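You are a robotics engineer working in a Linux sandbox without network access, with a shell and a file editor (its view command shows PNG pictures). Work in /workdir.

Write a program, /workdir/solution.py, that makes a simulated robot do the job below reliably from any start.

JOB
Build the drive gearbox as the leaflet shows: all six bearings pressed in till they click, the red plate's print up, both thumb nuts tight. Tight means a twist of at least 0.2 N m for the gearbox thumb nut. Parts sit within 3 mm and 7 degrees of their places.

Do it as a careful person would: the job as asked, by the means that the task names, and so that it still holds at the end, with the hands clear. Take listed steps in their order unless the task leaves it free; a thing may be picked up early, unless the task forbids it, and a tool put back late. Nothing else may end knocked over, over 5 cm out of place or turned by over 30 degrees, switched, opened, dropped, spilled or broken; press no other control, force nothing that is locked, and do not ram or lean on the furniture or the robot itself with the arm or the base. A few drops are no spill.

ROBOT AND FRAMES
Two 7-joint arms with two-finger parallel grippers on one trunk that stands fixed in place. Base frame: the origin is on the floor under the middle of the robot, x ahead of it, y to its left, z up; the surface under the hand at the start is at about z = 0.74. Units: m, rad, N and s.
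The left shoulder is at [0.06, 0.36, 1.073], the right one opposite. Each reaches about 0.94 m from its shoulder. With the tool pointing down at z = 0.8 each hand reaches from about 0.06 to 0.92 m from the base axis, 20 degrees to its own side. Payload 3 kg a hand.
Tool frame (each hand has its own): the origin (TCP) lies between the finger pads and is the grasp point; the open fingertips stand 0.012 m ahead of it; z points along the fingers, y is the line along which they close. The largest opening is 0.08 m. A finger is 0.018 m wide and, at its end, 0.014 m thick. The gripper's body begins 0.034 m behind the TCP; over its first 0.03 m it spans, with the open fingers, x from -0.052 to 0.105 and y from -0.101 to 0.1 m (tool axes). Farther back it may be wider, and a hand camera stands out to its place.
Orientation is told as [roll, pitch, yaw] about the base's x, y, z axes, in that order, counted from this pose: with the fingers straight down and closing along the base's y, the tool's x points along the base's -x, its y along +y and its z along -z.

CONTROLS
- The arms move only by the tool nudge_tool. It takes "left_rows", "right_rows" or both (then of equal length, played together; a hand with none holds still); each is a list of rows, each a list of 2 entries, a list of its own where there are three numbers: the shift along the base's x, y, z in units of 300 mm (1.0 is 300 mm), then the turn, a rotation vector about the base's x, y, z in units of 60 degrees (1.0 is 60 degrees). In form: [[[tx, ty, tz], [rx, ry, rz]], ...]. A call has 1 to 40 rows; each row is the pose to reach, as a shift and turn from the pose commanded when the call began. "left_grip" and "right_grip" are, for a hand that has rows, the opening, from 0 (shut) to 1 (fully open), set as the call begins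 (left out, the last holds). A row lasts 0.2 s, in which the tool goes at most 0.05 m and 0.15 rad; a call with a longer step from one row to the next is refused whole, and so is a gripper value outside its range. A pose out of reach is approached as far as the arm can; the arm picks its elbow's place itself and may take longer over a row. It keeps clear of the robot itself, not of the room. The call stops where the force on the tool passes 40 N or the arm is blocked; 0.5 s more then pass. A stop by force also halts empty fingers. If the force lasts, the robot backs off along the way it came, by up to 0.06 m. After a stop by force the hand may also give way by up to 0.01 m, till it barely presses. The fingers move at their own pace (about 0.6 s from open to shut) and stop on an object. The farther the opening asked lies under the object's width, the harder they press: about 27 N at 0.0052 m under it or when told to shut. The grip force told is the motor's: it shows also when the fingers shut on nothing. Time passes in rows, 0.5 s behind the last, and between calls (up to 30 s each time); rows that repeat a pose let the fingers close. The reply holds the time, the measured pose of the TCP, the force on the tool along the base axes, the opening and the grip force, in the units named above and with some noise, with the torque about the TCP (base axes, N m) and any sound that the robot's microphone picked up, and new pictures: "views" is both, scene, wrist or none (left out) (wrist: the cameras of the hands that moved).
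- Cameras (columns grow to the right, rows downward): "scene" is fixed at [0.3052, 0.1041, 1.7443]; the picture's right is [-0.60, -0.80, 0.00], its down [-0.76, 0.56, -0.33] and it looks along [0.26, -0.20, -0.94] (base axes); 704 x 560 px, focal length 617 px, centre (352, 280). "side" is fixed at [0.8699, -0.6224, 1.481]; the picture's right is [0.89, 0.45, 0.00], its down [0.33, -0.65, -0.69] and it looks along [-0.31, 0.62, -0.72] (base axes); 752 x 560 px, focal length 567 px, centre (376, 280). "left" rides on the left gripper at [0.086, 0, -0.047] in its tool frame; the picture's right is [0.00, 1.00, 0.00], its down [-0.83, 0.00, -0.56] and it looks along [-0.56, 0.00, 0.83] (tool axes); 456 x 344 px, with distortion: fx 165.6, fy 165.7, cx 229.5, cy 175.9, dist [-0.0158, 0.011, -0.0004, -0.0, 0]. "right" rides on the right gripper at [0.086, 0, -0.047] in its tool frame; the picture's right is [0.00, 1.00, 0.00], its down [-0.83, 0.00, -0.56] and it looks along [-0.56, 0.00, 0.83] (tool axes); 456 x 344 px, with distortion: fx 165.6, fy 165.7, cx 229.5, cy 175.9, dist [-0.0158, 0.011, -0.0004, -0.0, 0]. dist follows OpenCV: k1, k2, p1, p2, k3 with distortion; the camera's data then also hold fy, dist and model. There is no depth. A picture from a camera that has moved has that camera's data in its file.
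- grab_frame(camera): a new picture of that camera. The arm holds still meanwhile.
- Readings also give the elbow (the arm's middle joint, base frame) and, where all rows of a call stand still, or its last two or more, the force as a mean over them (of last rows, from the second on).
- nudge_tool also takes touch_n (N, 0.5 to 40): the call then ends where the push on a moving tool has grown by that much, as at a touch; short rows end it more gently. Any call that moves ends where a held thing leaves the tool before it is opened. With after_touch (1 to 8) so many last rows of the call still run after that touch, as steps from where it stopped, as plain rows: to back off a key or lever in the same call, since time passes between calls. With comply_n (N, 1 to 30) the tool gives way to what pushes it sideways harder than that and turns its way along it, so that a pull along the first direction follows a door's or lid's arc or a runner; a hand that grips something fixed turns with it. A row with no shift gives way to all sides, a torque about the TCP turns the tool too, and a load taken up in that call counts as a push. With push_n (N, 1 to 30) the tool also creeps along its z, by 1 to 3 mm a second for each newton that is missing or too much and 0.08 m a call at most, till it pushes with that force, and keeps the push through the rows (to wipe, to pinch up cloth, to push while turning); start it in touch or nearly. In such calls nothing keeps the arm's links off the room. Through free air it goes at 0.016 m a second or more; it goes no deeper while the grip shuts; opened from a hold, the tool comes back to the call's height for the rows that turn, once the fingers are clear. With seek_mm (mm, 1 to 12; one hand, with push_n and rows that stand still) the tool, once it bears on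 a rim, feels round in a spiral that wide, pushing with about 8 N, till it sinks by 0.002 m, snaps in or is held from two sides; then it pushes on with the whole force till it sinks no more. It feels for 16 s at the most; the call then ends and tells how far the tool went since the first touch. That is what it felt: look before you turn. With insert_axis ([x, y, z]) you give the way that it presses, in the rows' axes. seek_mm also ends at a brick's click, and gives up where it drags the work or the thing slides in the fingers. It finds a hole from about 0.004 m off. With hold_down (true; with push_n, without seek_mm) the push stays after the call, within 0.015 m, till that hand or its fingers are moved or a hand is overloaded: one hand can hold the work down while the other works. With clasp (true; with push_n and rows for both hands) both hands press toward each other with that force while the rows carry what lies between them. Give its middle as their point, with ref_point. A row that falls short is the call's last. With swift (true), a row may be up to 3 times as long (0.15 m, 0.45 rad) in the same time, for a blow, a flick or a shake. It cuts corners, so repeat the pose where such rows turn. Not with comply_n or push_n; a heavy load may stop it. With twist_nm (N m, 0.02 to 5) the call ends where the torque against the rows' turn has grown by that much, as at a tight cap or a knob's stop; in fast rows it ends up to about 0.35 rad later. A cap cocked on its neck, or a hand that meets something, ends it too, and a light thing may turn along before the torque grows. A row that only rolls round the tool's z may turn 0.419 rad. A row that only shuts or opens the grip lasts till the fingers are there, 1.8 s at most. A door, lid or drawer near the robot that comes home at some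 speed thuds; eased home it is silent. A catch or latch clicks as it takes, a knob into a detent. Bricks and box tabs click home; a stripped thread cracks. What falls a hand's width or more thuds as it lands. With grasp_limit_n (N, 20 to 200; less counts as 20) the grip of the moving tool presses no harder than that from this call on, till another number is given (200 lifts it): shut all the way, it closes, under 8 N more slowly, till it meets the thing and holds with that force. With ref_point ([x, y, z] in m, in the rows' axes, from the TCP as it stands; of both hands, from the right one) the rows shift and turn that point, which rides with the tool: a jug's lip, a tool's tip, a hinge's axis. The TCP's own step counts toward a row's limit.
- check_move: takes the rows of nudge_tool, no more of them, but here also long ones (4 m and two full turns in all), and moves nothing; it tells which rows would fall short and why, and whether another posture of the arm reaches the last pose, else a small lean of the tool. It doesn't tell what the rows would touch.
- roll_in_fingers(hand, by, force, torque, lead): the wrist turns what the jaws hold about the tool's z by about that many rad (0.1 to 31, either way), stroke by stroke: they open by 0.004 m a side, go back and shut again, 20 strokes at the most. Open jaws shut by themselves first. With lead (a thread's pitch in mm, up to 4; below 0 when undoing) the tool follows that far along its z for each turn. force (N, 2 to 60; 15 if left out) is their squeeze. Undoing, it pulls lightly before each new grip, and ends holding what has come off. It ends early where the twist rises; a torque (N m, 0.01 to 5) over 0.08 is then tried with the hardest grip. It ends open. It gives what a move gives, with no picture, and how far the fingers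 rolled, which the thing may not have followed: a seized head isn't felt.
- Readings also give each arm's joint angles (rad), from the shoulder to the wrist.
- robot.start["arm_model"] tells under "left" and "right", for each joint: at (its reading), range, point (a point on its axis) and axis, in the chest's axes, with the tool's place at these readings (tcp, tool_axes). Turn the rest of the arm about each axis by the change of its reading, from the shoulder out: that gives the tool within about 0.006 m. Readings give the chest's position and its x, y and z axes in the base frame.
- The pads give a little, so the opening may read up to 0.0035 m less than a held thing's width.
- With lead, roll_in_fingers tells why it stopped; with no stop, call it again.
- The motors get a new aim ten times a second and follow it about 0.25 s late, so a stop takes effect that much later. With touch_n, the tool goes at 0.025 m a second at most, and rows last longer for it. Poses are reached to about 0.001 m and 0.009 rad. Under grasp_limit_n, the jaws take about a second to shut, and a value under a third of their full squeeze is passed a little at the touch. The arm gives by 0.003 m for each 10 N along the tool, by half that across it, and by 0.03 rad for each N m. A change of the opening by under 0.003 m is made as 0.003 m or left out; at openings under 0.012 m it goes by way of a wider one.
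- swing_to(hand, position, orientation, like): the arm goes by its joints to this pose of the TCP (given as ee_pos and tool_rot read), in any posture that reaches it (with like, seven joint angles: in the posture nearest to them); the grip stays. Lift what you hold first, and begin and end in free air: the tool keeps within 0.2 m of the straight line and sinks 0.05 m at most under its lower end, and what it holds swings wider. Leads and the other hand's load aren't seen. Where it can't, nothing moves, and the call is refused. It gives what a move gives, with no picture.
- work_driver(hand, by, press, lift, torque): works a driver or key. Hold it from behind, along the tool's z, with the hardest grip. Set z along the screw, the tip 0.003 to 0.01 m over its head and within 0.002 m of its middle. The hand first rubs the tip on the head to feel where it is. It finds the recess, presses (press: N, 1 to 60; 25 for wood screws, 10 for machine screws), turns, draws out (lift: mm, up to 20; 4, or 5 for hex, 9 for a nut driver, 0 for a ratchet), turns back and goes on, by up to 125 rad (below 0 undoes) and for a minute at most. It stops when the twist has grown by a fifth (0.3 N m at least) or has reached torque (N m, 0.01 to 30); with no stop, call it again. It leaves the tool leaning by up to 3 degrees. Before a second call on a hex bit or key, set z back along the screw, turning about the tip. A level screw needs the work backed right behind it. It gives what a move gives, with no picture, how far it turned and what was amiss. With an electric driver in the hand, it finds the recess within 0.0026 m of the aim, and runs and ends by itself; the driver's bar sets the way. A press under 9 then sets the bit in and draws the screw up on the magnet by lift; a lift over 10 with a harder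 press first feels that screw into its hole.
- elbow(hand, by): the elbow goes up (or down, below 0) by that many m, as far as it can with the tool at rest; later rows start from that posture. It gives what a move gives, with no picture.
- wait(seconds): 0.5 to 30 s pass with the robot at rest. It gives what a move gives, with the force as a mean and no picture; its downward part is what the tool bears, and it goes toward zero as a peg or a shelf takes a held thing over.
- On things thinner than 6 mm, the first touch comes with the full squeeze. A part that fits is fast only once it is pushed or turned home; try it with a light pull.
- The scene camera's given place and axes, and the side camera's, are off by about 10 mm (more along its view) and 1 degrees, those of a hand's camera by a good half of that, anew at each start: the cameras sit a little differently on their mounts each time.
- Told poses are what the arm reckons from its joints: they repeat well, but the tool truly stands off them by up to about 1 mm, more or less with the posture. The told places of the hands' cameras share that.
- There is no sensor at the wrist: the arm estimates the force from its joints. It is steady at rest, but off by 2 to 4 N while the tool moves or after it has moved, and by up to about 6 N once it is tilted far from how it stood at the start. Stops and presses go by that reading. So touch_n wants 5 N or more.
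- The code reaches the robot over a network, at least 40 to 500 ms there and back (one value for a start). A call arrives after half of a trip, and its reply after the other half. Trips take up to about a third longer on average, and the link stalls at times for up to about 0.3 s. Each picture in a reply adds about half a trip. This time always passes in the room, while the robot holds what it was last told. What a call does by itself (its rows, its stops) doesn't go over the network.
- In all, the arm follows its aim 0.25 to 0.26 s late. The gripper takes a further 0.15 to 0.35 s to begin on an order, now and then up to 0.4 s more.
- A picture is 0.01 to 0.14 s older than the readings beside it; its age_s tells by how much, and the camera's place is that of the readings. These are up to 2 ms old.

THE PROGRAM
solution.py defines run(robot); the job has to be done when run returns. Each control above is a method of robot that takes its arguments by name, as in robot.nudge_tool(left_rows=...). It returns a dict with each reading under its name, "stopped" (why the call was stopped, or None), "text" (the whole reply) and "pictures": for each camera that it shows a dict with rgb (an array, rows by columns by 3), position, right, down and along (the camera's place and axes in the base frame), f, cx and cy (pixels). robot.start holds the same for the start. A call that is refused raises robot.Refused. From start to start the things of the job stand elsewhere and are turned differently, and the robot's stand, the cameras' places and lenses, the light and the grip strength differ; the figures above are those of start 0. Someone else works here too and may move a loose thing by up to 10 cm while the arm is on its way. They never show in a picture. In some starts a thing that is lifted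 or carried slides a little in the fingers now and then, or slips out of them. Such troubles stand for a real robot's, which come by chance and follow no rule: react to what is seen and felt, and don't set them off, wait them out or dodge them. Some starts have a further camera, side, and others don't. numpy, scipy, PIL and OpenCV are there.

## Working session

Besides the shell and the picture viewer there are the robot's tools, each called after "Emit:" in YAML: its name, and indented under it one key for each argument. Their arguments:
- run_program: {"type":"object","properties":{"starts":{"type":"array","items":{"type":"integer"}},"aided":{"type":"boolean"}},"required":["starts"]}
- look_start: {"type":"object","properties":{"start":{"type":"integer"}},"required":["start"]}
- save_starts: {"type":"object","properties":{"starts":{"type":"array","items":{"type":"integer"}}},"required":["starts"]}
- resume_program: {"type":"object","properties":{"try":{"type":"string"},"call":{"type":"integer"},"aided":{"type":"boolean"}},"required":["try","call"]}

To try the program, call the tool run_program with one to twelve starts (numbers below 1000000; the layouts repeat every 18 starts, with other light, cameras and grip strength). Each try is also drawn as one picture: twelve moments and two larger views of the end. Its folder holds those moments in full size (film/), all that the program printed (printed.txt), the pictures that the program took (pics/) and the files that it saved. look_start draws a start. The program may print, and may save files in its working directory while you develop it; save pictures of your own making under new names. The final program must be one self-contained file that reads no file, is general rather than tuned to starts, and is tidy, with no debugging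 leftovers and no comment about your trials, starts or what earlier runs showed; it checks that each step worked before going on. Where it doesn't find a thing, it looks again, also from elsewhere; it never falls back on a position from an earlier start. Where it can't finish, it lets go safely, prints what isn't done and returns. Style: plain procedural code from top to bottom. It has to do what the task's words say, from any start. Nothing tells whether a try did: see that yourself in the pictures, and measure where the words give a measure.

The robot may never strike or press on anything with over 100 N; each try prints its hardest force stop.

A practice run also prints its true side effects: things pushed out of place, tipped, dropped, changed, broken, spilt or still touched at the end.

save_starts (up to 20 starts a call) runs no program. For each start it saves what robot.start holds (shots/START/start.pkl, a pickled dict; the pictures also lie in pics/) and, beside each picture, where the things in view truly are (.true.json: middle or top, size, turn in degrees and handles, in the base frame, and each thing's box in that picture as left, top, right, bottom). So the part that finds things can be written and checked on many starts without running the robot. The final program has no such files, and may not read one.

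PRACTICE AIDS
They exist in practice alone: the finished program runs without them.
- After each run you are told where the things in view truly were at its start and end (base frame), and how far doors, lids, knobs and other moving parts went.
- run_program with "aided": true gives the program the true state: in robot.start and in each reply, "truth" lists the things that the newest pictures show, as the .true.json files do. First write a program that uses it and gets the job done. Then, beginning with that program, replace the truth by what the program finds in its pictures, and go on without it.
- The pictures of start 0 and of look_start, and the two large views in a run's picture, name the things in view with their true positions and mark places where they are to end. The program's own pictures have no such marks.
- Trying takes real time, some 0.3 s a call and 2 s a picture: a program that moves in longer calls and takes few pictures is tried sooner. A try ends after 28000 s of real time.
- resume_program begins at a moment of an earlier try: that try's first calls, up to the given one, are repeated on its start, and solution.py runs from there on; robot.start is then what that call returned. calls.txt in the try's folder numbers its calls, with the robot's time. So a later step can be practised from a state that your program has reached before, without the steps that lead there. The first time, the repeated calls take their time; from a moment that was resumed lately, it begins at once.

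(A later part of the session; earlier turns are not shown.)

```bash
cd /workdir && cat src/a_head.py src/b_vision.py
```

```text
"""Builds the drive gearbox of the leaflet with two arms, the scene camera and the hand cameras."""
from types import SimpleNamespace

import cv2
import numpy as np
from scipy import ndimage
from scipy.optimize import least_squares
from scipy.sparse import csr_matrix
from scipy.sparse.csgraph import dijkstra
from scipy.spatial import cKDTree
from scipy.spatial.transform import Rotation

MM = 0.001
TABLE = 0.74
RACK, STAND = 0.747, 0.754   # the heights at which the long shaft and the plate are laid out


# ---------------------------------------------------------------- the kit
# A shape is an array of upright rounded boxes, one a row: x, y, half length and half width of
# the straight sides, corner radius, bottom, top. A row without height is a line on a face.

def disc(radius, bottom, top=None, x=0.0, y=0.0):
    return [x, y, 0, 0, radius, bottom, bottom if top is None else top]


def shape(*rows):
    return np.array(rows, float).reshape(-1, 7) * MM


def ring_part(colour, radius, height, bore, width, hold=14.7):
    return SimpleNamespace(colour=colour, radius=radius * MM, height=height * MM, bore=bore * MM,
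                           width=width * MM, hold=hold * MM,
                           shape=shape(disc(radius, 0, height), disc(bore, height)))


def shaft_part(height, hold):
    return SimpleNamespace(colour='grey', radius=7.3 * MM, height=height * MM, bore=0.0,
                           width=12.7 * MM, hold=hold * MM,
                           shape=shape(disc(4.75, 0, 10.5), disc(6.8, 10.5, 36), disc(4.75, 36, height - 0.6),
                                       disc(4.2, height)))


# width: between the fingers; hold: height of the TCP over the part's foot when it is gripped
KIT = {
    'bearing': ring_part('grey', 15.7, 9, 4.85, 30.3, hold=14.5),
    'short shaft': shaft_part(48, hold=35),
    'long shaft': shaft_part(66, hold=40),
    'small black gear': ring_part('dark', 12.5, 12, 6.85, 23.3),
    'large black gear': ring_part('dark', 27.5, 12, 6.85, 54.3),
    'small bronze gear': ring_part('bronze', 15, 12, 6.85, 28.6),
    'large bronze gear': ring_part('bronze', 25, 12, 6.85, 49.2),
    'spacer': ring_part('light', 10.5, 13.5, 6.85, 19.6),
    'standoff': ring_part('blue', 7.8, 29.4, 3.15, 15.0, hold=28),
    'nut': ring_part('green', 12.6, 13, 3.15, 24.4, hold=17.5),
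}
KIT['bearing'].shape = shape(disc(14.25, 0, 7), disc(15.7, 7, 9), disc(11.7, 9), disc(9.2, 9), disc(4.85, 9))

# The frames of the base and of the plate lie in the middle hole, with x toward OUT.
SPOTS = {'IN': (-40.5, 0), 'MID': (0, 0), 'OUT': (40.5, 0), 'IN stud': (-75.8, -14), 'OUT stud': (82.2, 14)}
HOLES, STUDS = ('IN', 'MID', 'OUT'), ('IN stud', 'OUT stud')
KIT['base'] = SimpleNamespace(
    colour='dark', height=14 * MM,
    shape=shape([2.3, 0, 91, 30, 6, 6, 14], *[disc(14.35, 14, None, *SPOTS[s]) for s in HOLES],
                *[disc(2.6, 14, 63.3, *SPOTS[s]) for s in STUDS]))
KIT['plate'] = SimpleNamespace(
    colour='red', height=6 * MM, width=16.8 * MM, hold=13.9 * MM,
    shape=shape([3.2, 0, 88, 23, 6, 0, 6], *[disc(14.2, 6, None, *SPOTS[s]) for s in HOLES],
                *[disc(2.85, 6, None, *SPOTS[s]) for s in STUDS]))


def step(kind, spot, entry, release, seat):
    """Heights of the part's foot: where it first meets its place, is let go, and ends."""
    return SimpleNamespace(kind=kind, spot=spot, at=np.array([*SPOTS[spot], 0]) * MM,
                           entry=entry * MM, release=release * MM, seat=seat * MM)


LEAFLET = [
    *[step('bearing', spot, 14, 12, 7.5) for spot in HOLES],
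    step('short shaft', 'IN', 16.5, 6, 6),
    step('short shaft', 'MID', 16.5, 6, 6),
    step('long shaft', 'OUT', 16.5, 6, 6),
    step('small black gear', 'IN', 54, 16.5, 16.5),
    step('large black gear', 'MID', 54, 16.5, 16.5),
    step('spacer', 'OUT', 72, 29, 16.5),
    step('spacer', 'IN', 54, 28.5, 28.5),
    step('small bronze gear', 'MID', 54, 28.5, 28.5),
    step('large bronze gear', 'OUT', 72, 30, 30),
    *[step('standoff', spot, 63.3, 14, 14) for spot in STUDS],
    step('plate', 'MID', 63.3, 56, 43.4),
    step('bearing', 'IN', 54, 48, 43),
    step('bearing', 'MID', 54, 48, 43),
    step('bearing', 'OUT', 72, 48, 43),
    *[step('nut', spot, 63.3, 56.5, 49.4) for spot in STUDS],
]
SHOULDER = 42 * MM   # where the hexagon of a seated shaft ends


# ---------------------------------------------------------------- geometry
# A pose is x, y, z of the foot, and yaw.

def about_z(angle):
    return Rotation.from_euler('z', angle).as_matrix()


def wrapped(angle):
    return (angle + np.pi) % (2 * np.pi) - np.pi


def placed(points, pose):
    return np.asarray(points) @ about_z(pose[3]).T + pose[:3]


def outside(row, x, y):
    """How far x, y lie outside the footprint of one row of a shape."""
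    return np.hypot(np.maximum(abs(x - row[0]) - row[2], 0), np.maximum(abs(y - row[1]) - row[3], 0)) - row[4]


def rim(row):
    """Points round the footprint of one row of a shape, and their outward normals."""
    x, y, half_x, half_y, radius = row[:5]
    count = 4 * int(np.clip(radius / MM, 3, 12))
    angle = (np.arange(count) + 0.5) * 2 * np.pi / count
    normals = np.c_[np.cos(angle), np.sin(angle)]
    points = np.sign(normals) * [half_x, half_y] + radius * normals
    for normal in np.array([[1, 0], [-1, 0], [0, 1], [0, -1]]):
        along = abs(normal[::-1]) * [half_x, half_y]
        side = np.linspace(-along, along, int(along.sum() / MM)) + normal * [half_x + radius, half_y + radius]
        points, normals = np.vstack([points, side]), np.vstack([normals, np.tile(normal, (len(side), 1))])
    return points + [x, y], normals


def covers(solids, pose, points, margin):
    """Which points lie over or near the footprint of the solids at this pose."""
    x, y, _ = np.moveaxis((np.asarray(points) - pose[:3]) @ about_z(pose[3]), -1, 0)
    return np.min([outside(row, x, y) for row in solids], axis=0) < margin


def shifted(solids, by):
    return solids + [by[0], by[1], 0, 0, 0, by[2], by[2]]


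def tops(solids):
    """Points all over the tops of the solids."""
    points = []
    for row in solids[solids[:, 6] > solids[:, 5]]:
        reach = row[2:4] + row[4]
        x, y = np.mgrid[-reach[0]:reach[0]:4 * MM, -reach[1]:reach[1]:4 * MM].reshape(2, -1) + row[:2, None]
        xy = np.vstack([np.c_[x, y][outside(row, x, y) < 0], rim(row)[0]])
        points.append(np.c_[xy, np.full(len(xy), row[6])])
    return np.vstack(points)


def hidden(points, eye, solids):
    """Which points the solids hide from the eye."""
    result = np.zeros(len(points), bool)
    for row in solids[solids[:, 6] > solids[:, 5]]:
        low = np.maximum(points[:, 2] + 0.5 * MM, row[5])
        heights = np.linspace(low, row[6], 4 + int((row[6] - row[5]) / (2 * MM)))
        share = (heights - points[:, 2]) / (eye[2] - points[:, 2])
        x, y = (points[:, k] + share * (eye[k] - points[:, k]) for k in (0, 1))
        result |= (low < row[6]) & (outside(row, x, y) < -0.5 * MM).any(axis=0)
    return result


def contours(solids, eye):
    """Points on the edges of the solids that face the eye, and the edges' directions."""
    points, tangents = [], []
    for row in solids:
        xy, normals = rim(row)
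        along = np.c_[-normals[:, 1], normals[:, 0], np.zeros(len(xy))]
        points.append(np.c_[xy, np.full(len(xy), row[6])])
        tangents.append(along)
        if row[6] == row[5]:
            continue
        facing = np.sum((eye[:2] - xy) * normals, axis=1) > 0
        points.append(np.c_[xy, np.full(len(xy), row[5])][facing][::2])
        tangents.append(along[facing][::2])
        toward = eye[:2] - row[:2]
        if row[2] == 0 and np.hypot(*toward) > 2 * row[4]:
            heights = np.arange(row[5] + MM, row[6], 1.5 * MM)
            for side in (-1, 1):
                angle = np.arctan2(toward[1], toward[0]) + side * np.arccos(row[4] / np.hypot(*toward))
                foot = row[:2] + row[4] * np.array([np.cos(angle), np.sin(angle)])
                points.append(np.c_[np.tile(foot, (len(heights), 1)), heights])
                tangents.append(np.tile([0, 0, 1.0], (len(heights), 1)))
    return np.vstack(points), np.vstack(tangents)


# ---------------------------------------------------------------- seeing

def as_view(picture, error=np.zeros(6)):
    """A picture with its camera's pose, corrected by a shift and a turn in the camera's axes."""
    u, _, vt = np.linalg.svd(np.array([picture['right'], picture['down'], picture['along']], float).T)
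    axes = u @ vt
    return SimpleNamespace(picture=picture, eye=np.array(picture['position']) + axes @ error[:3],
                           axes=axes @ Rotation.from_rotvec(error[3:]).as_matrix(), tones=None, edges=None,
                           hand=np.zeros(picture['rgb'].shape[:2], np.uint8))


def project(view, points):
    picture = view.picture
    local = (np.asarray(points) - view.eye) @ view.axes
    depth = np.maximum(local[..., 2], MM)
    x, y = local[..., 0] / depth, local[..., 1] / depth
    k1, k2, p1, p2, k3 = picture.get('dist', (0, 0, 0, 0, 0))
    r2 = np.minimum(x * x + y * y, 4)
    radial = 1 + r2 * (k1 + r2 * (k2 + r2 * k3))
    x, y = (x * radial + 2 * p1 * x * y + p2 * (r2 + 2 * x * x),
            y * radial + 2 * p2 * x * y + p1 * (r2 + 2 * y * y))
    return np.stack([picture['f'] * x + picture['cx'], picture.get('fy', picture['f']) * y + picture['cy']], -1)


def in_picture(view, pixels, margin=2):
    rows, columns = view.picture['rgb'].shape[:2]
    return np.all((pixels >= margin) & (pixels <= [columns - 1 - margin, rows - 1 - margin]), axis=-1)


def sample(image, pixels, method=cv2.INTER_LINEAR):
    return cv2.remap(image, pixels.astype(np.float32), None, method, borderMode=cv2.BORDER_REPLICATE)


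def ramp(value, start, end):
    return np.clip((value - start) / (end - start), 0, 1)


def tones(view):
    """Log brightness, blueness and greenness of each pixel, less those of the table's wood."""
    if view.tones is None:
        log = np.log(cv2.GaussianBlur(view.picture['rgb'].astype(np.float32), (0, 0), 0.7) + 8)
        red, green, blue = log[..., 0], log[..., 1], log[..., 2]
        image = np.dstack([log.mean(axis=2), blue - red, green - (red + blue) / 2])
        some = image[::3, ::3].reshape(-1, 3)
        wood = np.array([0, -0.62, 0.1])
        for spread in (0.3, 0.15, 0.1):
            near = np.hypot(some[:, 1] - wood[1], 3 * (some[:, 2] - wood[2])) < spread
            wood = np.median(some[near], axis=0) if near.any() else wood
        view.tones = (image - wood).astype(np.float32)
    return view.tones


def colour_maps(some_tones, seen):
    """How much each pixel is of each colour of the kit."""
    bright, blue, green = np.moveaxis(some_tones, 2, 0)
    wood = seen & (abs(blue) < 0.1) & (abs(green) < 0.05)
    bright = bright - (np.median(bright[wood]) if wood.mean() > 0.1 else 0)
    maps = {'green': ramp(green, 0.15, 0.3) * ramp(blue, 0, 0.2),
            'red': ramp(green, -0.16, -0.28) * ramp(blue, -0.05, -0.2),
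            'bronze': ramp(blue, -0.08, -0.2) * ramp(green, 0.04, 0.1)}
    maps['blue'] = ramp(blue, 0.58, 0.8) * (1 - maps['green'])
    coloured = np.max(list(maps.values()), axis=0)
    maps['grey'] = ramp(blue, 0.08, 0.3) * (1 - coloured)
    maps['dark'] = np.maximum(maps['grey'] * ramp(bright, -0.1, -0.35), ramp(bright, -0.7, -1.0) * (1 - coloured))
    maps['light'] = maps['grey'] * ramp(bright, -0.6, -0.3)
    maps['thing'] = np.max([coloured, maps['grey'], maps['dark']], axis=0)
    maps = {name: (image * seen).astype(np.float32) for name, image in maps.items()}
    return dict(maps, bright=bright.astype(np.float32), warmth=-blue, seen=seen)


def top_view(view, middle, half, z, step):
    """The level plane at height z round `middle`, as maps of each colour; rows run along x."""
    x, y = (middle[k] + step * np.arange(-round(half[k] / step), round(half[k] / step) + 1) for k in (0, 1))
    pixels = project(view, np.stack(np.broadcast_arrays(x[:, None], y[None, :], z), -1))
    return dict(colour_maps(sample(tones(view), pixels), in_picture(view, pixels)), x=x, y=y)


def mean_over(image, mask):
    return cv2.filter2D(image, -1, (mask / mask.sum()).astype(np.float32), borderType=cv2.BORDER_REPLICATE)


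def match_part(view, kind, middle, half, foot, step=MM):
    """How well an upright part of this kind fits at each place within `half` of `middle`."""
    part = KIT[kind]
    top = foot + part.height
    circles = []
    for row in part.shape[part.shape[:, 6] > part.shape[:, 5]]:
        for z in np.linspace(row[5], row[6], 8):
            scale = (view.eye[2] - top) / (view.eye[2] - foot - z)
            circles.append([*((np.array(middle[:2]) - view.eye[:2]) * (scale - 1)), row[4] * scale])
    circles = np.array(circles)
    margin = int((np.abs(circles[:, :2]).max() + part.radius + 6 * MM) / step) + 1
    x, y = np.mgrid[-margin:margin + 1, -margin:margin + 1] * step
    radius = np.hypot(x, y)
    off_body = np.min([np.hypot(x - c[0], y - c[1]) - c[2] for c in circles], axis=0)
    maps = top_view(view, middle, [half + margin * step] * 2, top, step)
    if 'shaft' in kind:
        shoulder = circles[15]
        off_shoulder = np.hypot(x - shoulder[0], y - shoulder[1]) - shoulder[2]
        off_journal = np.min([np.hypot(x - c[0], y - c[1]) - c[2] for c in circles[16:]], axis=0)
        around = (off_body > 1.5 * MM) & (np.minimum(off_shoulder, off_journal) < 5 * MM)
        score = (0.6 * mean_over(maps['grey'], radius < 4 * MM)
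                 + 0.4 * mean_over(maps['grey'], (off_shoulder < 0) & (off_journal > 0))
                 - mean_over(maps['thing'], around))
    else:
        face = (radius > part.bore + 0.5 * MM) & (radius < part.radius - MM)
        score = (mean_over(maps[part.colour], face)
                 - mean_over(maps['thing'], (off_body > 2 * MM) & (off_body < 5 * MM)))
        score -= 0.3 * (1 - mean_over(maps[part.colour], face & (radius > part.radius - 3 * MM)))
        if part.colour in ('grey', 'dark'):
            rings = (abs(radius - 7 * MM) < MM) | (abs(radius - 13.7 * MM) < MM)
            seal = mean_over(maps['bright'], rings) - mean_over(maps['bright'], abs(radius - 10.4 * MM) < MM)
            score *= ramp(seal, -0.05, 0.15) if kind == 'bearing' else 1
    inner = slice(margin, -margin)
    return score[inner, inner], maps['x'][inner], maps['y'][inner]


def edges(view):
    """Edge strength across each of eight directions, as eight pictures one under the other."""
    if view.edges is None:
        rgb = cv2.GaussianBlur(view.picture['rgb'].astype(np.float32), (0, 0), 0.6) + 8
        colour = cv2.GaussianBlur(rgb, (0, 0), 1.5)
        colour /= np.linalg.norm(colour, axis=2, keepdims=True)
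        level = cv2.GaussianBlur(np.linalg.norm(rgb, axis=2), (0, 0), 6)[..., None]
        slopes = []
        for dx, dy in ((1, 0), (0, 1)):
            slope = cv2.Sobel(rgb, -1, dx, dy, scale=1 / 8) / level
            slopes.append(3 * slope - 2 * colour * np.sum(slope * colour, axis=2, keepdims=True))
        xx, xy, yy = (np.sum(slopes[i] * slopes[j], axis=2) for i, j in ((0, 0), (0, 1), (1, 1)))
        layers = []
        for angle in np.arange(8) * np.pi / 8:
            c, s = float(np.cos(angle)), float(np.sin(angle))
            strength = np.sqrt(np.maximum(c * c * xx + 2 * c * s * xy + s * s * yy, 0))
            layers.append(strength / (strength + 0.12))
        view.edges = np.vstack(layers)
    return view.edges


def align(view, solids, pose, spread, others=shape()):
    """Moves the pose by up to `spread` till the edges of the solids lie on those of the picture.

    `others` are solids in the same frame that only hide. Returns the pose and how much stronger
    the edges are on the contours than just beside them.
    """
    pose, spread = np.array(pose, float), np.array(spread, float)
    rows = view.picture['rgb'].shape[0]
    free = np.flatnonzero(spread)
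    for coarse in (True, False):
        eye = (view.eye - pose[:3]) @ about_z(pose[3])
        points, tangents = contours(solids, eye)
        pixels = project(view, placed(points, pose))
        keep = in_picture(view, pixels, 6) & ~hidden(points, eye, np.vstack([solids, others]))
        keep &= sample(view.hand, pixels[None])[0] == 0
        if keep.sum() < 12:
            return pose, 0.0
        points, tangents, pixels = points[keep], tangents[keep], pixels[keep]
        along = project(view, placed(points + 1e-4 * tangents, pose)) - pixels
        across = np.arctan2(along[:, 0], -along[:, 1])
        layer = np.c_[np.zeros(len(points)), np.round(across * 8 / np.pi) % 8 * rows]
        rates = np.array([(project(view, placed(points, pose + 1e-5 * np.eye(4)[k])) - pixels) / 1e-5 for k in free])
        pixel_step = 1 / np.percentile(np.linalg.norm(rates, axis=2), 90, axis=1)
        move = np.zeros(len(free))
        for step, counts in ([(1.0, np.minimum(np.ceil(spread[free] / pixel_step), 14))] if coarse else
                             [(size, [2] * len(free)) for size in (0.6, 0.25, 0.1)]):
            ranges = [np.arange(-n, n + 1) * step * size for n, size in zip(counts, pixel_step)]
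            tries = move + np.stack(np.meshgrid(*ranges), -1).reshape(-1, len(free))
            method = cv2.INTER_LINEAR if coarse else cv2.INTER_CUBIC
            scores = [sample(edges(view), np.clip(pixels + np.tensordot(some, rates, 1), 0, [1e4, rows - 1]) + layer,
                             method).mean(axis=1) for some in np.array_split(tries, 1 + len(tries) // 2000)]
            move = tries[np.concatenate(scores).argmax()]
        pose[free] += move
    offsets = np.array([0, -3, 3])[:, None, None] * np.c_[np.cos(across), np.sin(across)]
    on, *beside = sample(edges(view), pixels + np.tensordot(move, rates, 1) + offsets + layer).mean(axis=1)
    return pose, float(on - np.mean(beside))


def find_part(view, kind, guess, within):
    """The pose of an upright part of this kind near the guess, and its score by colour and edges."""
    score, x, y = match_part(view, kind, guess, within, guess[2])
    i, j = np.unravel_index(score.argmax(), score.shape)
    # A glint spoils a gear's colour, but not its edges.
    glint = 'gear' in kind and score[i, j] < 0.55
    start, spread = (guess[:2], 6 * MM) if glint else ((x[i], y[j]), 1.5 * MM)
    pose, contrast = align(view, KIT[kind].shape, [*start, guess[2], 0], [spread, spread, 0, 0])
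    return pose, 9 * contrast if glint else float(score[i, j]) + 2 * contrast


def match_outline(image, step, outline, holes=False, margin=0):
    """The cell and the angle at which an outline best covers a map's high values, and its score."""
    reach = int((np.hypot(*outline[2:4]) + outline[4] + 11 * MM) / step) + 1
    x, y = np.mgrid[-reach:reach + 1, -reach:reach + 1] * step
    matches = []
    for angle in np.radians(np.arange(0, 180, 3)):
        u, v = x * np.cos(angle) + y * np.sin(angle), y * np.cos(angle) - x * np.sin(angle)
        off = outside(outline, u + outline[0], v)
        face = (off < -2 * MM) & ~(holes & (abs(u) < 60 * MM) & (abs(v) < 16 * MM))
        score = mean_over(image, face) - mean_over(image, (off > 4 * MM) & (off < 11 * MM))
        score = score[margin:len(score) - margin, margin:score.shape[1] - margin]
        matches.append((np.add(np.unravel_index(score.argmax(), score.shape), margin), angle, float(score.max())))
    return max(matches, key=lambda match: match[2])


def find_slab(view, kind, guess, within, colours=()):
    """The pose of the base or the plate near the guess, and its score."""
    slab, step = KIT[kind], 2.5 * MM
    outline, margin = slab.shape[0], int(0.115 / step)
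    maps = top_view(view, guess, [within + margin * step] * 2, guess[2] + slab.height, step)
    image = np.max([maps[colour] for colour in (slab.colour, *colours)], axis=0)
    (i, j), yaw, score = match_outline(image, step, outline, True, margin)
    middle = [maps['x'][i], maps['y'][j], guess[2]]
    fits = [align(view, slab.shape, [*placed([-outline[0], 0, 0], [*middle, turn]), turn],
                  [7 * MM, 7 * MM, 0, 0.06]) for turn in (yaw, yaw - np.pi)]
    return max(fits, key=lambda fit: fit[1])[0], score
```

```bash
cd /workdir && cat src/b_wander.py src/c_motion.py
```

```text
# ---------------------------------------------------------------- seeing a part in any pose
# Things are pairs of solids and their pose. A lie is the middle of a part and the matrix of its axes.

def edge_model(kit):
    """Points on a part's edges, about its middle, with their directions and the two faces' normals."""
    solids, rows = kit.shape[kit.shape[:, 6] > kit.shape[:, 5]], []
    for row in kit.shape:
        solid = row[6] > row[5]
        for z, up in ((row[6], 1), (row[5] * solid, -1)):
            if not any(other[4] > row[4] and other[5] < z + up * 0.1 * MM < other[6] for other in solids):
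                rows += [[*point, z - kit.height / 2, -normal[1], normal[0], 0, *normal * solid, 0, 0, 0, up]
                         for point, normal in list(zip(*rim(row)))[::2 if solid else 3]]
    flanks = [[side * row[4], z - kit.height / 2] for row in solids if row[2] == 0
              for z in np.arange(row[5] + MM, row[6], 1.5 * MM) for side in (-1, 1)]
    return np.array(rows, np.float32).reshape(-1, 4, 3), np.array(flanks, np.float32).reshape(-1, 2)


def evidence(view, colour, things):
    """What a picture tells at each pixel: edges, soft and sharp; the colour; the height of known things."""
    layers = edges(view).reshape(8, *view.hand.shape)
    soft, sharp = (np.vstack([cv2.GaussianBlur(layer, (0, 0), size) - cv2.GaussianBlur(layer, (0, 0), 2.5 + size)
                              for layer in layers]) * gain for size, gain in ((1.5, 2.0), (0.3, 1.0)))
    ceiling = np.full(view.hand.shape, TABLE - 0.01, np.float32)
    slices = [(z + pose[2], placed(np.insert(rim(row)[0], 2, z, axis=1), pose)) for solids, pose in things for row in solids
              for z in np.arange(row[6], row[5], -2 * MM)]
    for z, points in sorted(slices, key=lambda piece: piece[0]):
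        if ((points - view.eye) @ view.axes[:, 2]).min() > 0.01:
            cv2.fillConvexPoly(ceiling, cv2.convexHull(project(view, points).round().astype(np.int32)), z)
    ceiling[view.hand > 0] = ceiling[[0, -1]] = ceiling[:, [0, -1]] = 2
    tint = colour_maps(tones(view), view.hand == 0)[colour]
    return SimpleNamespace(view=view, soft=soft, sharp=sharp, ceiling=ceiling, tint=tint)


def resemblance(sights, model, middles, axes, sharp):
    """For each lie of a part, how well edges and colour in the pictures bear it out."""
    (rims, flanks), count = model, len(middles)
    turned = axes.transpose(0, 2, 1).astype(np.float32)
    edge = tint = weight = tinted = 0
    for sight in sights:
        toward = ((sight.view.eye - middles)[:, None] @ axes).astype(np.float32)
        across = np.cross([0, 0, 1], toward) / np.hypot(toward[..., :1], toward[..., 1:2] + 1e-9)
        sides = across * flanks[:, :1] + flanks[:, 1:] * [0, 0, 1]
        points = middles[:, None] + np.concatenate([rims[:, 0] @ turned, sides @ turned], axis=1)
        along = np.concatenate([rims[:, 1] @ turned, np.repeat(turned[:, 2:], len(flanks), axis=1)], axis=1)
        inward = np.concatenate([(rims[:, 2] + rims[:, 3]) @ turned, across * np.sign(flanks[:, :1]) @ turned], axis=1)
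        facing = np.maximum(toward[:, 0] @ rims[:, 2].T, toward[:, 0] @ rims[:, 3].T) > 0
        pixels = project(sight.view, points)
        shown = np.c_[facing, np.ones((count, len(flanks)), bool)]
        shown &= sample(sight.ceiling, pixels, cv2.INTER_NEAREST) < points[..., 2] + 2 * MM
        dx, dy = np.moveaxis(project(sight.view, points + MM * along) - pixels, -1, 0)
        outer = shown & np.r_[rims[:, 2].any(axis=1), np.ones(len(flanks), bool)]
        tint += (sample(sight.tint, project(sight.view, points - 1.3 * MM * inward)) * outer).sum(axis=1)
        pixels[..., 1] += np.round(np.arctan2(dx, -dy) * 8 / np.pi) % 8 * len(sight.ceiling)
        edge += (sample(sight.sharp if sharp else sight.soft, pixels) * shown).sum(axis=1)
        weight, tinted = weight + shown.sum(axis=1), tinted + outer.sum(axis=1)
    least = 0.25 * len(sights) * (len(rims) + len(flanks))
    return edge / np.maximum(weight, least), tint / np.maximum(tinted, least / 2)


def find_lie(views, kind, things, middle, half, place):
    """The likeliest lie of a part within `half` of `middle`, on the table or on known things; and its score.

    `place` is the foot of the part's seat in the gearbox, into which it may have sunk.
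    """
    kit, random, step = KIT[kind], np.random.default_rng(0), 1.5 * MM
    rims, flanks = edge_model(kit)
    sights = [evidence(view, kit.colour, things) for view in views]
    corner = np.asarray(middle[:2]) - half - 0.1
    cells = np.moveaxis(np.mgrid[0:2 * half + 0.2:step, 0:2 * half + 0.2:step, 0:1][..., 0], 0, -1) + [*corner, 0]
    ground = np.full(cells.shape[:2], TABLE, np.float32)
    for solids, pose in things:
        x, y, _ = np.moveaxis((cells - pose[:3]) @ about_z(pose[3]), -1, 0)
        for row in solids[solids[:, 6] > solids[:, 5]]:
            ground = np.maximum(ground, np.where(outside(row, x, y) < 0, np.float32(pose[2] + row[6]), 0))
    at_place = np.hypot(*(cells - place)[..., :2].T).T < kit.shape[:, 2:5].sum(axis=1).max() + 2 * MM
    pit = cv2.erode(np.where(at_place, np.minimum(ground, np.float32(place[2])), ground), np.ones((3, 3)))
    hull = rims[rims[:, 2].any(axis=1), 0][::3]

    def over(heights, middles, axes):
        points = middles[:, None] + hull @ axes.transpose(0, 2, 1)
        return (points[..., 2] - sample(heights, (points[..., 1::-1] - corner[::-1]) / step, cv2.INTER_NEAREST)).min(axis=1)

    def rate(middles, axes, every, sharp):
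        edge, tint = resemblance(sights, (rims[::every], flanks[::every | 1]), middles, axes, sharp)
        unsound = ramp(over(pit, middles, axes), -1.5 * MM, -6 * MM) + 0.3 * ramp(over(ground, middles, axes), 2 * MM, 0.02)
        return 4 * edge + 0.5 * tint - 0.6 * unsound

    def fallen(spots):
        """Lies at these spots, turned at random and resting on the ground."""
        count = len(spots)
        tilt = np.where(random.random(count) < 0.5, random.uniform(0, np.pi / 2, count),
                        random.choice([0, 0, np.pi / 2, np.pi / 2, np.pi], count))
        heading, spin = random.uniform(0, 2 * np.pi, (2, count))
        axes = Rotation.from_euler('ZYZ', np.c_[heading, tilt / (2 if kind == 'plate' else 1), spin]).as_matrix()
        middles = np.c_[spots, np.zeros(count)]
        middles[:, 2] = -over(ground, middles, axes) - random.exponential(2 * MM, count) * (tilt % (np.pi / 2) > 0)
        return middles, axes

    # Lies are drawn at random, then round the best so far, and the best of these climb on.
    found = []
    for batch in range(24):
        spots = middle[:2] + random.uniform(-half, half, (4000, 2))
        if batch >= 10:
            middles, _, scores = map(np.concatenate, zip(*found))
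            spots = random.choice(middles[np.argsort(-scores)[:200], :2], 4000) + random.normal(0, 5 * MM, (4000, 2))
        middles, axes = fallen(spots)
        if batch == 0:
            middles[:200] = place + np.linspace([0, 0, 0], [0, 0, 0.045], 200) + [0, 0, kit.height / 2]
            axes[:200] = about_z(things[0][1][3])
        found.append((middles, axes, rate(middles, axes, 1 + len(rims) // 24, False)))
    middles, axes, scores = map(np.concatenate, zip(*found))
    size = max(kit.shape[:, 2:5].sum(axis=1).max(), kit.height / 2)
    for keep, children, spread in ((400, 10, 2.5), (300, 10, 2), (200, 12, 1.5), (100, 16, 1.5), (60, 20, 1), (40, 24, 1),
                                   (30, 30, 0.7), (20, 40, 0.5), (10, 60, 0.4), (6, 80, 0.25), (4, 100, 0.15)):
        best = np.argsort(-scores)[:keep]
        noise = random.normal(0, spread * MM, (2, keep, children, 3)) * random.random((2, keep, children, 1))
        noise[:, :, 0] = 0
        middles = (middles[best, None] + noise[0]).reshape(-1, 3)
        turns = Rotation.from_rotvec(1.5 * noise[1].reshape(-1, 3) / size).as_matrix()
        axes = turns @ np.repeat(axes[best], children, axis=0)
        scores = rate(middles, axes, 1 if spread < 1 else 1 + len(rims) // 60, spread <= 1)
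        best = scores.reshape(keep, children).argmax(axis=1) + children * np.arange(keep)
        middles, axes, scores = middles[best], axes[best], scores[best]
    return middles[scores.argmax()], axes[scores.argmax()], float(scores.max())


# ---------------------------------------------------------------- moving
# A tool pose is x, y, z, yaw (not wrapped), pitch and roll. A positive pitch lifts the camera.

SIDES = {'left': 1, 'right': -1}
FAST, CARRY, NEAR, SLOW = 0.24, 0.16, 0.04, 0.0075   # m/s
TIPS = 12.4 * MM              # from the TCP to the fingertips
WRIST_TURN = (-3.2, 1.6)      # the part of the last joint's range in which the arm keeps its posture


class Setback(Exception):
    """Something went otherwise than planned, and the step has to be begun anew."""


def tool(position, yaw, pitch=0.0):
    return np.array([*position[:3], yaw, pitch, 0.0])


def at_height(pose, z):
    return np.array([*pose[:2], z, *pose[3:]])


def turn_of(pose):
    return Rotation.from_euler('xyz', pose[:2:-1])


def tool_axes(pose):
    return turn_of(pose).as_matrix() * [-1, 1, -1]


def shoulder_of(hand):
    return np.array([0.06, 0.36 * SIDES[hand], 1.073])


def yaws_at(hand, position, count=19):
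    """The yaws that the hand can take at this place, from the least to the greatest."""
    x, y = position[:2] - shoulder_of(hand)[:2]
    return np.sort(np.arctan2(y, x) + SIDES[hand] * np.linspace(*WRIST_TURN, count))


def spare_reach(hand, pose):
    """How much farther the arm could stretch at this pose; below zero it is out of reach."""
    axis = tool_axes(pose)[:, 2]
    flange = pose[:3] - 0.207 * axis - shoulder_of(hand)
    along = flange @ axis
    stretch = np.hypot(along, np.linalg.norm(flange - along * axis) - 0.088)
    fold = np.hypot(*flange[:2]) - 0.28
    return min(0.712 - stretch, 3 * fold, SIDES[hand] * pose[1] + 0.34)


def clearance(points, pose, opening):
    """The least distance from the hand to the points, which are the tops of things."""
    jaw = opening / 2 / MM
    boxes = np.array([  # least and greatest x, least and greatest |y|, front z, in the tool's axes
        [-9, 9, jaw, jaw + 14.5, 12.4], [-10, 10, jaw, jaw + 17, -4], [-10, 10, jaw, jaw + 21, -10],
        [-11, 11, jaw, jaw + 27, -19], [-20, 20, -101, 101, -30.5], [-52, 105, -23, 23, -45],
        [-33, 33, -101, 101, -45], [-60, 60, -60, 60, -100]])[:, :, None] * MM
    near = points[np.hypot(*(points[:, :2] - pose[:2]).T) < 0.17]
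    x, y, z = ((near - pose[:3]) @ tool_axes(pose)).T
    gaps = np.array([np.maximum(boxes[:, 0] - x, x - boxes[:, 1]),
                     np.maximum(boxes[:, 2] - abs(y), abs(y) - boxes[:, 3]), z - boxes[:, 4]])
    return (np.linalg.norm(np.maximum(gaps, 0), axis=0) + np.minimum(gaps.max(axis=0), 0)).min(initial=0.1)


def note(job, reply):
    job.read.update(reply)
    job.heard += str(reply.get('heard', ''))


def where(job, hand):
    """The measured pose of the tool."""
    roll, pitch, yaw = job.read[hand + '_tool_rot']
    near = job.aim[hand][3]
    return np.array([*job.read[hand + '_ee_pos'], near + wrapped(yaw - near), pitch, roll])


def move(job, hand, *legs, opening=None, turn_rate=0.7, rest=0, **options):
    """Takes the tool along legs of (pose, speed). Returns whether a touch or a twist ended it."""
    poses = [job.aim[hand]]
    for goal, speed in legs:
        change = goal - poses[-1]
        seconds = max(np.linalg.norm(change[:3]) / speed, np.linalg.norm(change[3:]) / turn_rate)
        poses += list(np.linspace(poses[-1], goal, 2 + int(seconds / 0.2))[1:])
    poses = poses[1:] + poses[-1:] * max(rest, not legs)
    if opening is not None:
        options[hand + '_grip'] = min(opening / 0.08, 1)
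    for first in range(0, len(poses), 40):
        start, some = job.aim[hand], poses[first:first + 40]
        rows = [[((pose - start)[:3] / 0.3).tolist(),
                 ((turn_of(pose) * turn_of(start).inv()).as_rotvec() / (np.pi / 3)).tolist()] for pose in some]
        reply = job.robot.nudge_tool(**{hand + '_rows': rows}, **options)
        note(job, reply)
        short = 'out of reach' in reply['text'] and np.linalg.norm(where(job, hand)[:3] - some[-1][:3]) > 8 * MM
        if not reply['stopped'] and not short:
            job.aim[hand] = some[-1]
            continue
        job.aim[hand] = (start + some[-1]) / 2
        job.aim[hand] = where(job, hand)
        if short or 'left the tool' in reply['stopped'] or not ('asked' in reply['stopped'] or 'seek_mm' in options):
            raise Setback(reply['stopped'] or 'the arm fell short')
        if 'touch_n' in options:
            job.aim[hand] = at_height(start, job.aim[hand][2])
        return True
    return False


def settle(job, hand, goal, within, speed=NEAR):
    """Goes to a pose and takes out what the joints' friction leaves."""
    move(job, hand, (goal, speed), rest=1)
    for _ in range(3):
        error = goal - where(job, hand)
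        if np.hypot(*error[:2]) < within:
            return
        move(job, hand, (job.aim[hand] + error * [0.6, 0.6, 0.5, 0.6, 0, 0], NEAR))


def feel_down(job, hand, z):
    """Sinks slowly to z or till something bears the tool; returns the height that it reached."""
    move(job, hand, (at_height(job.aim[hand], z), SLOW), touch_n=7)
    return where(job, hand)[2]


def set_fingers(job, hand, opening):
    """Opens or shuts the fingers, and returns the width at which they stand."""
    move(job, hand, opening=opening, rest=2)
    return job.read[hand + '_grip_width']


def park(job):
    """Takes the hand that is at work out of the way and out of the scene camera's view."""
    hand = job.busy
    if hand:
        here = job.aim[hand]
        rest = tool([0.3, 0.53 * SIDES[hand], 1.0], 0)
        if here[2] < 0.97:
            inward = np.r_[(shoulder_of(hand) - here[:3])[:2] * (spare_reach(hand, here) < 0.06) / 15, 0, 0, 0, 0]
            move(job, hand, (at_height(here, max(here[2], 0.85)), CARRY / 2), (at_height(here + inward, 0.98), FAST))
        try:
            note(job, job.robot.swing_to(hand=hand, position=rest[:3].tolist(), orientation=[0, 0, 0],
                                         like=[-0.6, -0.6, 0, 2.6, 0, 1.1, -0.6]))
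            job.aim[hand] = rest
            job.aim[hand] = where(job, hand)
        except job.robot.Refused:
            move(job, hand, (rest, FAST))
        job.busy = None


def lifted(job, pose, points, opening, margin):
    """The pose, raised till the hand and what it holds are clear of the points."""
    pose = pose.copy()
    if job.held:
        foot = held_pose(job, pose)
        under = covers(job.held.shape, foot, points, 1.5 * margin)
        pose[2] += max(points[under, 2].max(initial=TABLE + 6 * MM) + 1.2 * margin - foot[2], 0)
    while clearance(points, pose, opening) < margin:
        pose[2] += 3 * MM
    return pose


def route(job, hand, start, goal, points):
    """The corners of a way on which the held part keeps over the bare table where it can."""
    grid = np.mgrid[0.28:0.93:0.01, -0.55:0.56:0.01].reshape(2, -1).T
    gaps = cKDTree(points[:, :2]).query(grid)[0] - job.held.shape[:, 4].max()
    distance = np.hypot(*(grid - shoulder_of(hand)[:2]).T)
    tolls = 1 + 5 * ramp(gaps, 0.025, 0.005) + 100 * ((distance > 0.77) | (distance < 0.3))
    nodes = cKDTree(grid)
    one, other = nodes.query_pairs(0.023, output_type='ndarray').T
    costs = np.hypot(*(grid[one] - grid[other]).T) * (tolls[one] + tolls[other])
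    first, last = nodes.query([start[:2], goal[:2]])[1]
    _, following = dijkstra(csr_matrix((costs, (one, other)), shape=(len(grid),) * 2), False, last, True)
    way = [first]
    while way[-1] != last:
        way.append(following[way[-1]])
    return cv2.approxPolyDP(grid[way].astype(np.float32), 0.008, False)[1:-1, 0]


def travel(job, hand, goal, opening=None, margin=10 * MM):
    """Goes to a pose over everything that stands between, and no higher than that takes."""
    if job.busy != hand:
        park(job)
    job.busy = hand
    points, start = obstacles(job), job.aim[hand]
    width = max(opening or 0, job.read[hand + '_grip_width'])
    roundabout = job.held and job.held.kind != 'plate' and not job.held.pitch and margin > 5 * MM
    corners = np.array([start[:2], *(route(job, hand, start, goal, points) if roundabout else []), goal[:2]])
    lengths = np.r_[0, np.cumsum(np.hypot(*np.diff(corners, axis=0).T) + 1e-6)]
    count = 2 + int(max(lengths[-1] / (1.5 * margin), abs(goal[3] - start[3]) / 0.2))
    path = np.linspace(start, goal, count)
    path[:, :2] = np.array([np.interp(np.linspace(0, lengths[-1], count), lengths, side) for side in corners.T]).T
    path[:, 2] = np.minimum(path[:, 2], goal[2] if job.held else np.inf)
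    heights = np.array([lifted(job, pose, points, width, margin)[2] for pose in path])
    heights = ndimage.maximum_filter1d(heights, 3 if job.held else 1)
    peak = heights.argmax()
    path[:, 2] = np.r_[np.maximum.accumulate(heights[:peak]), np.maximum.accumulate(heights[peak:][::-1])[::-1]]
    speed = CARRY if job.held else FAST
    legs = [(path[0], speed / 2)] if path[0, 2] > start[2] + MM else []
    bends = np.r_[abs(np.diff(path[:, :3], 2, axis=0)).max(axis=1, initial=0) > MM, True]
    legs += [(pose, speed) for pose in path[1:][bends]] + [(goal, speed / 2)]
    move(job, hand, *legs, opening=opening)


def hand_view(job, hand):
    """What the hand's camera sees now, and which pixels the hand itself covers."""
    view = as_view(job.robot.grab_frame(camera=hand)['pictures'][hand], job.errors[hand])
    view.hand = hand_mask(view, where(job, hand), job.read[hand + '_grip_width'])
    return view


def hand_mask(view, pose, opening):
    jaw = opening / 2 / MM
    side = np.array([[9, jaw + 15, 12.4], [10, jaw + 22, -10], [11, jaw + 28, -19], [20, jaw + 40, -30.5],
                     [20, 101, -30.5], [20, 101, -45]]) * MM
    outline = project(view, pose[:3] + np.vstack([side, side[::-1] * [1, -1, 1]]) @ tool_axes(pose).T)
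    covered = cv2.fillPoly(np.zeros(view.picture['rgb'].shape[:2], np.uint8), [outline.round().astype(np.int32)], 1)
    return cv2.dilate(covered, np.ones((9, 9)))


def held_pose(job, pose):
    """The pose of the held part when the tool is at this pose."""
    return np.r_[placed(job.held.offset[:3], pose), pose[3] + job.held.offset[3]]


def tool_for(offset, pose, pitch):
    """The tool's pose that puts a part, which lies at this offset from the TCP, at this pose."""
    yaw = pose[3] - offset[3]
    return tool(pose[:3] - about_z(yaw) @ offset[:3], yaw, pitch)
```

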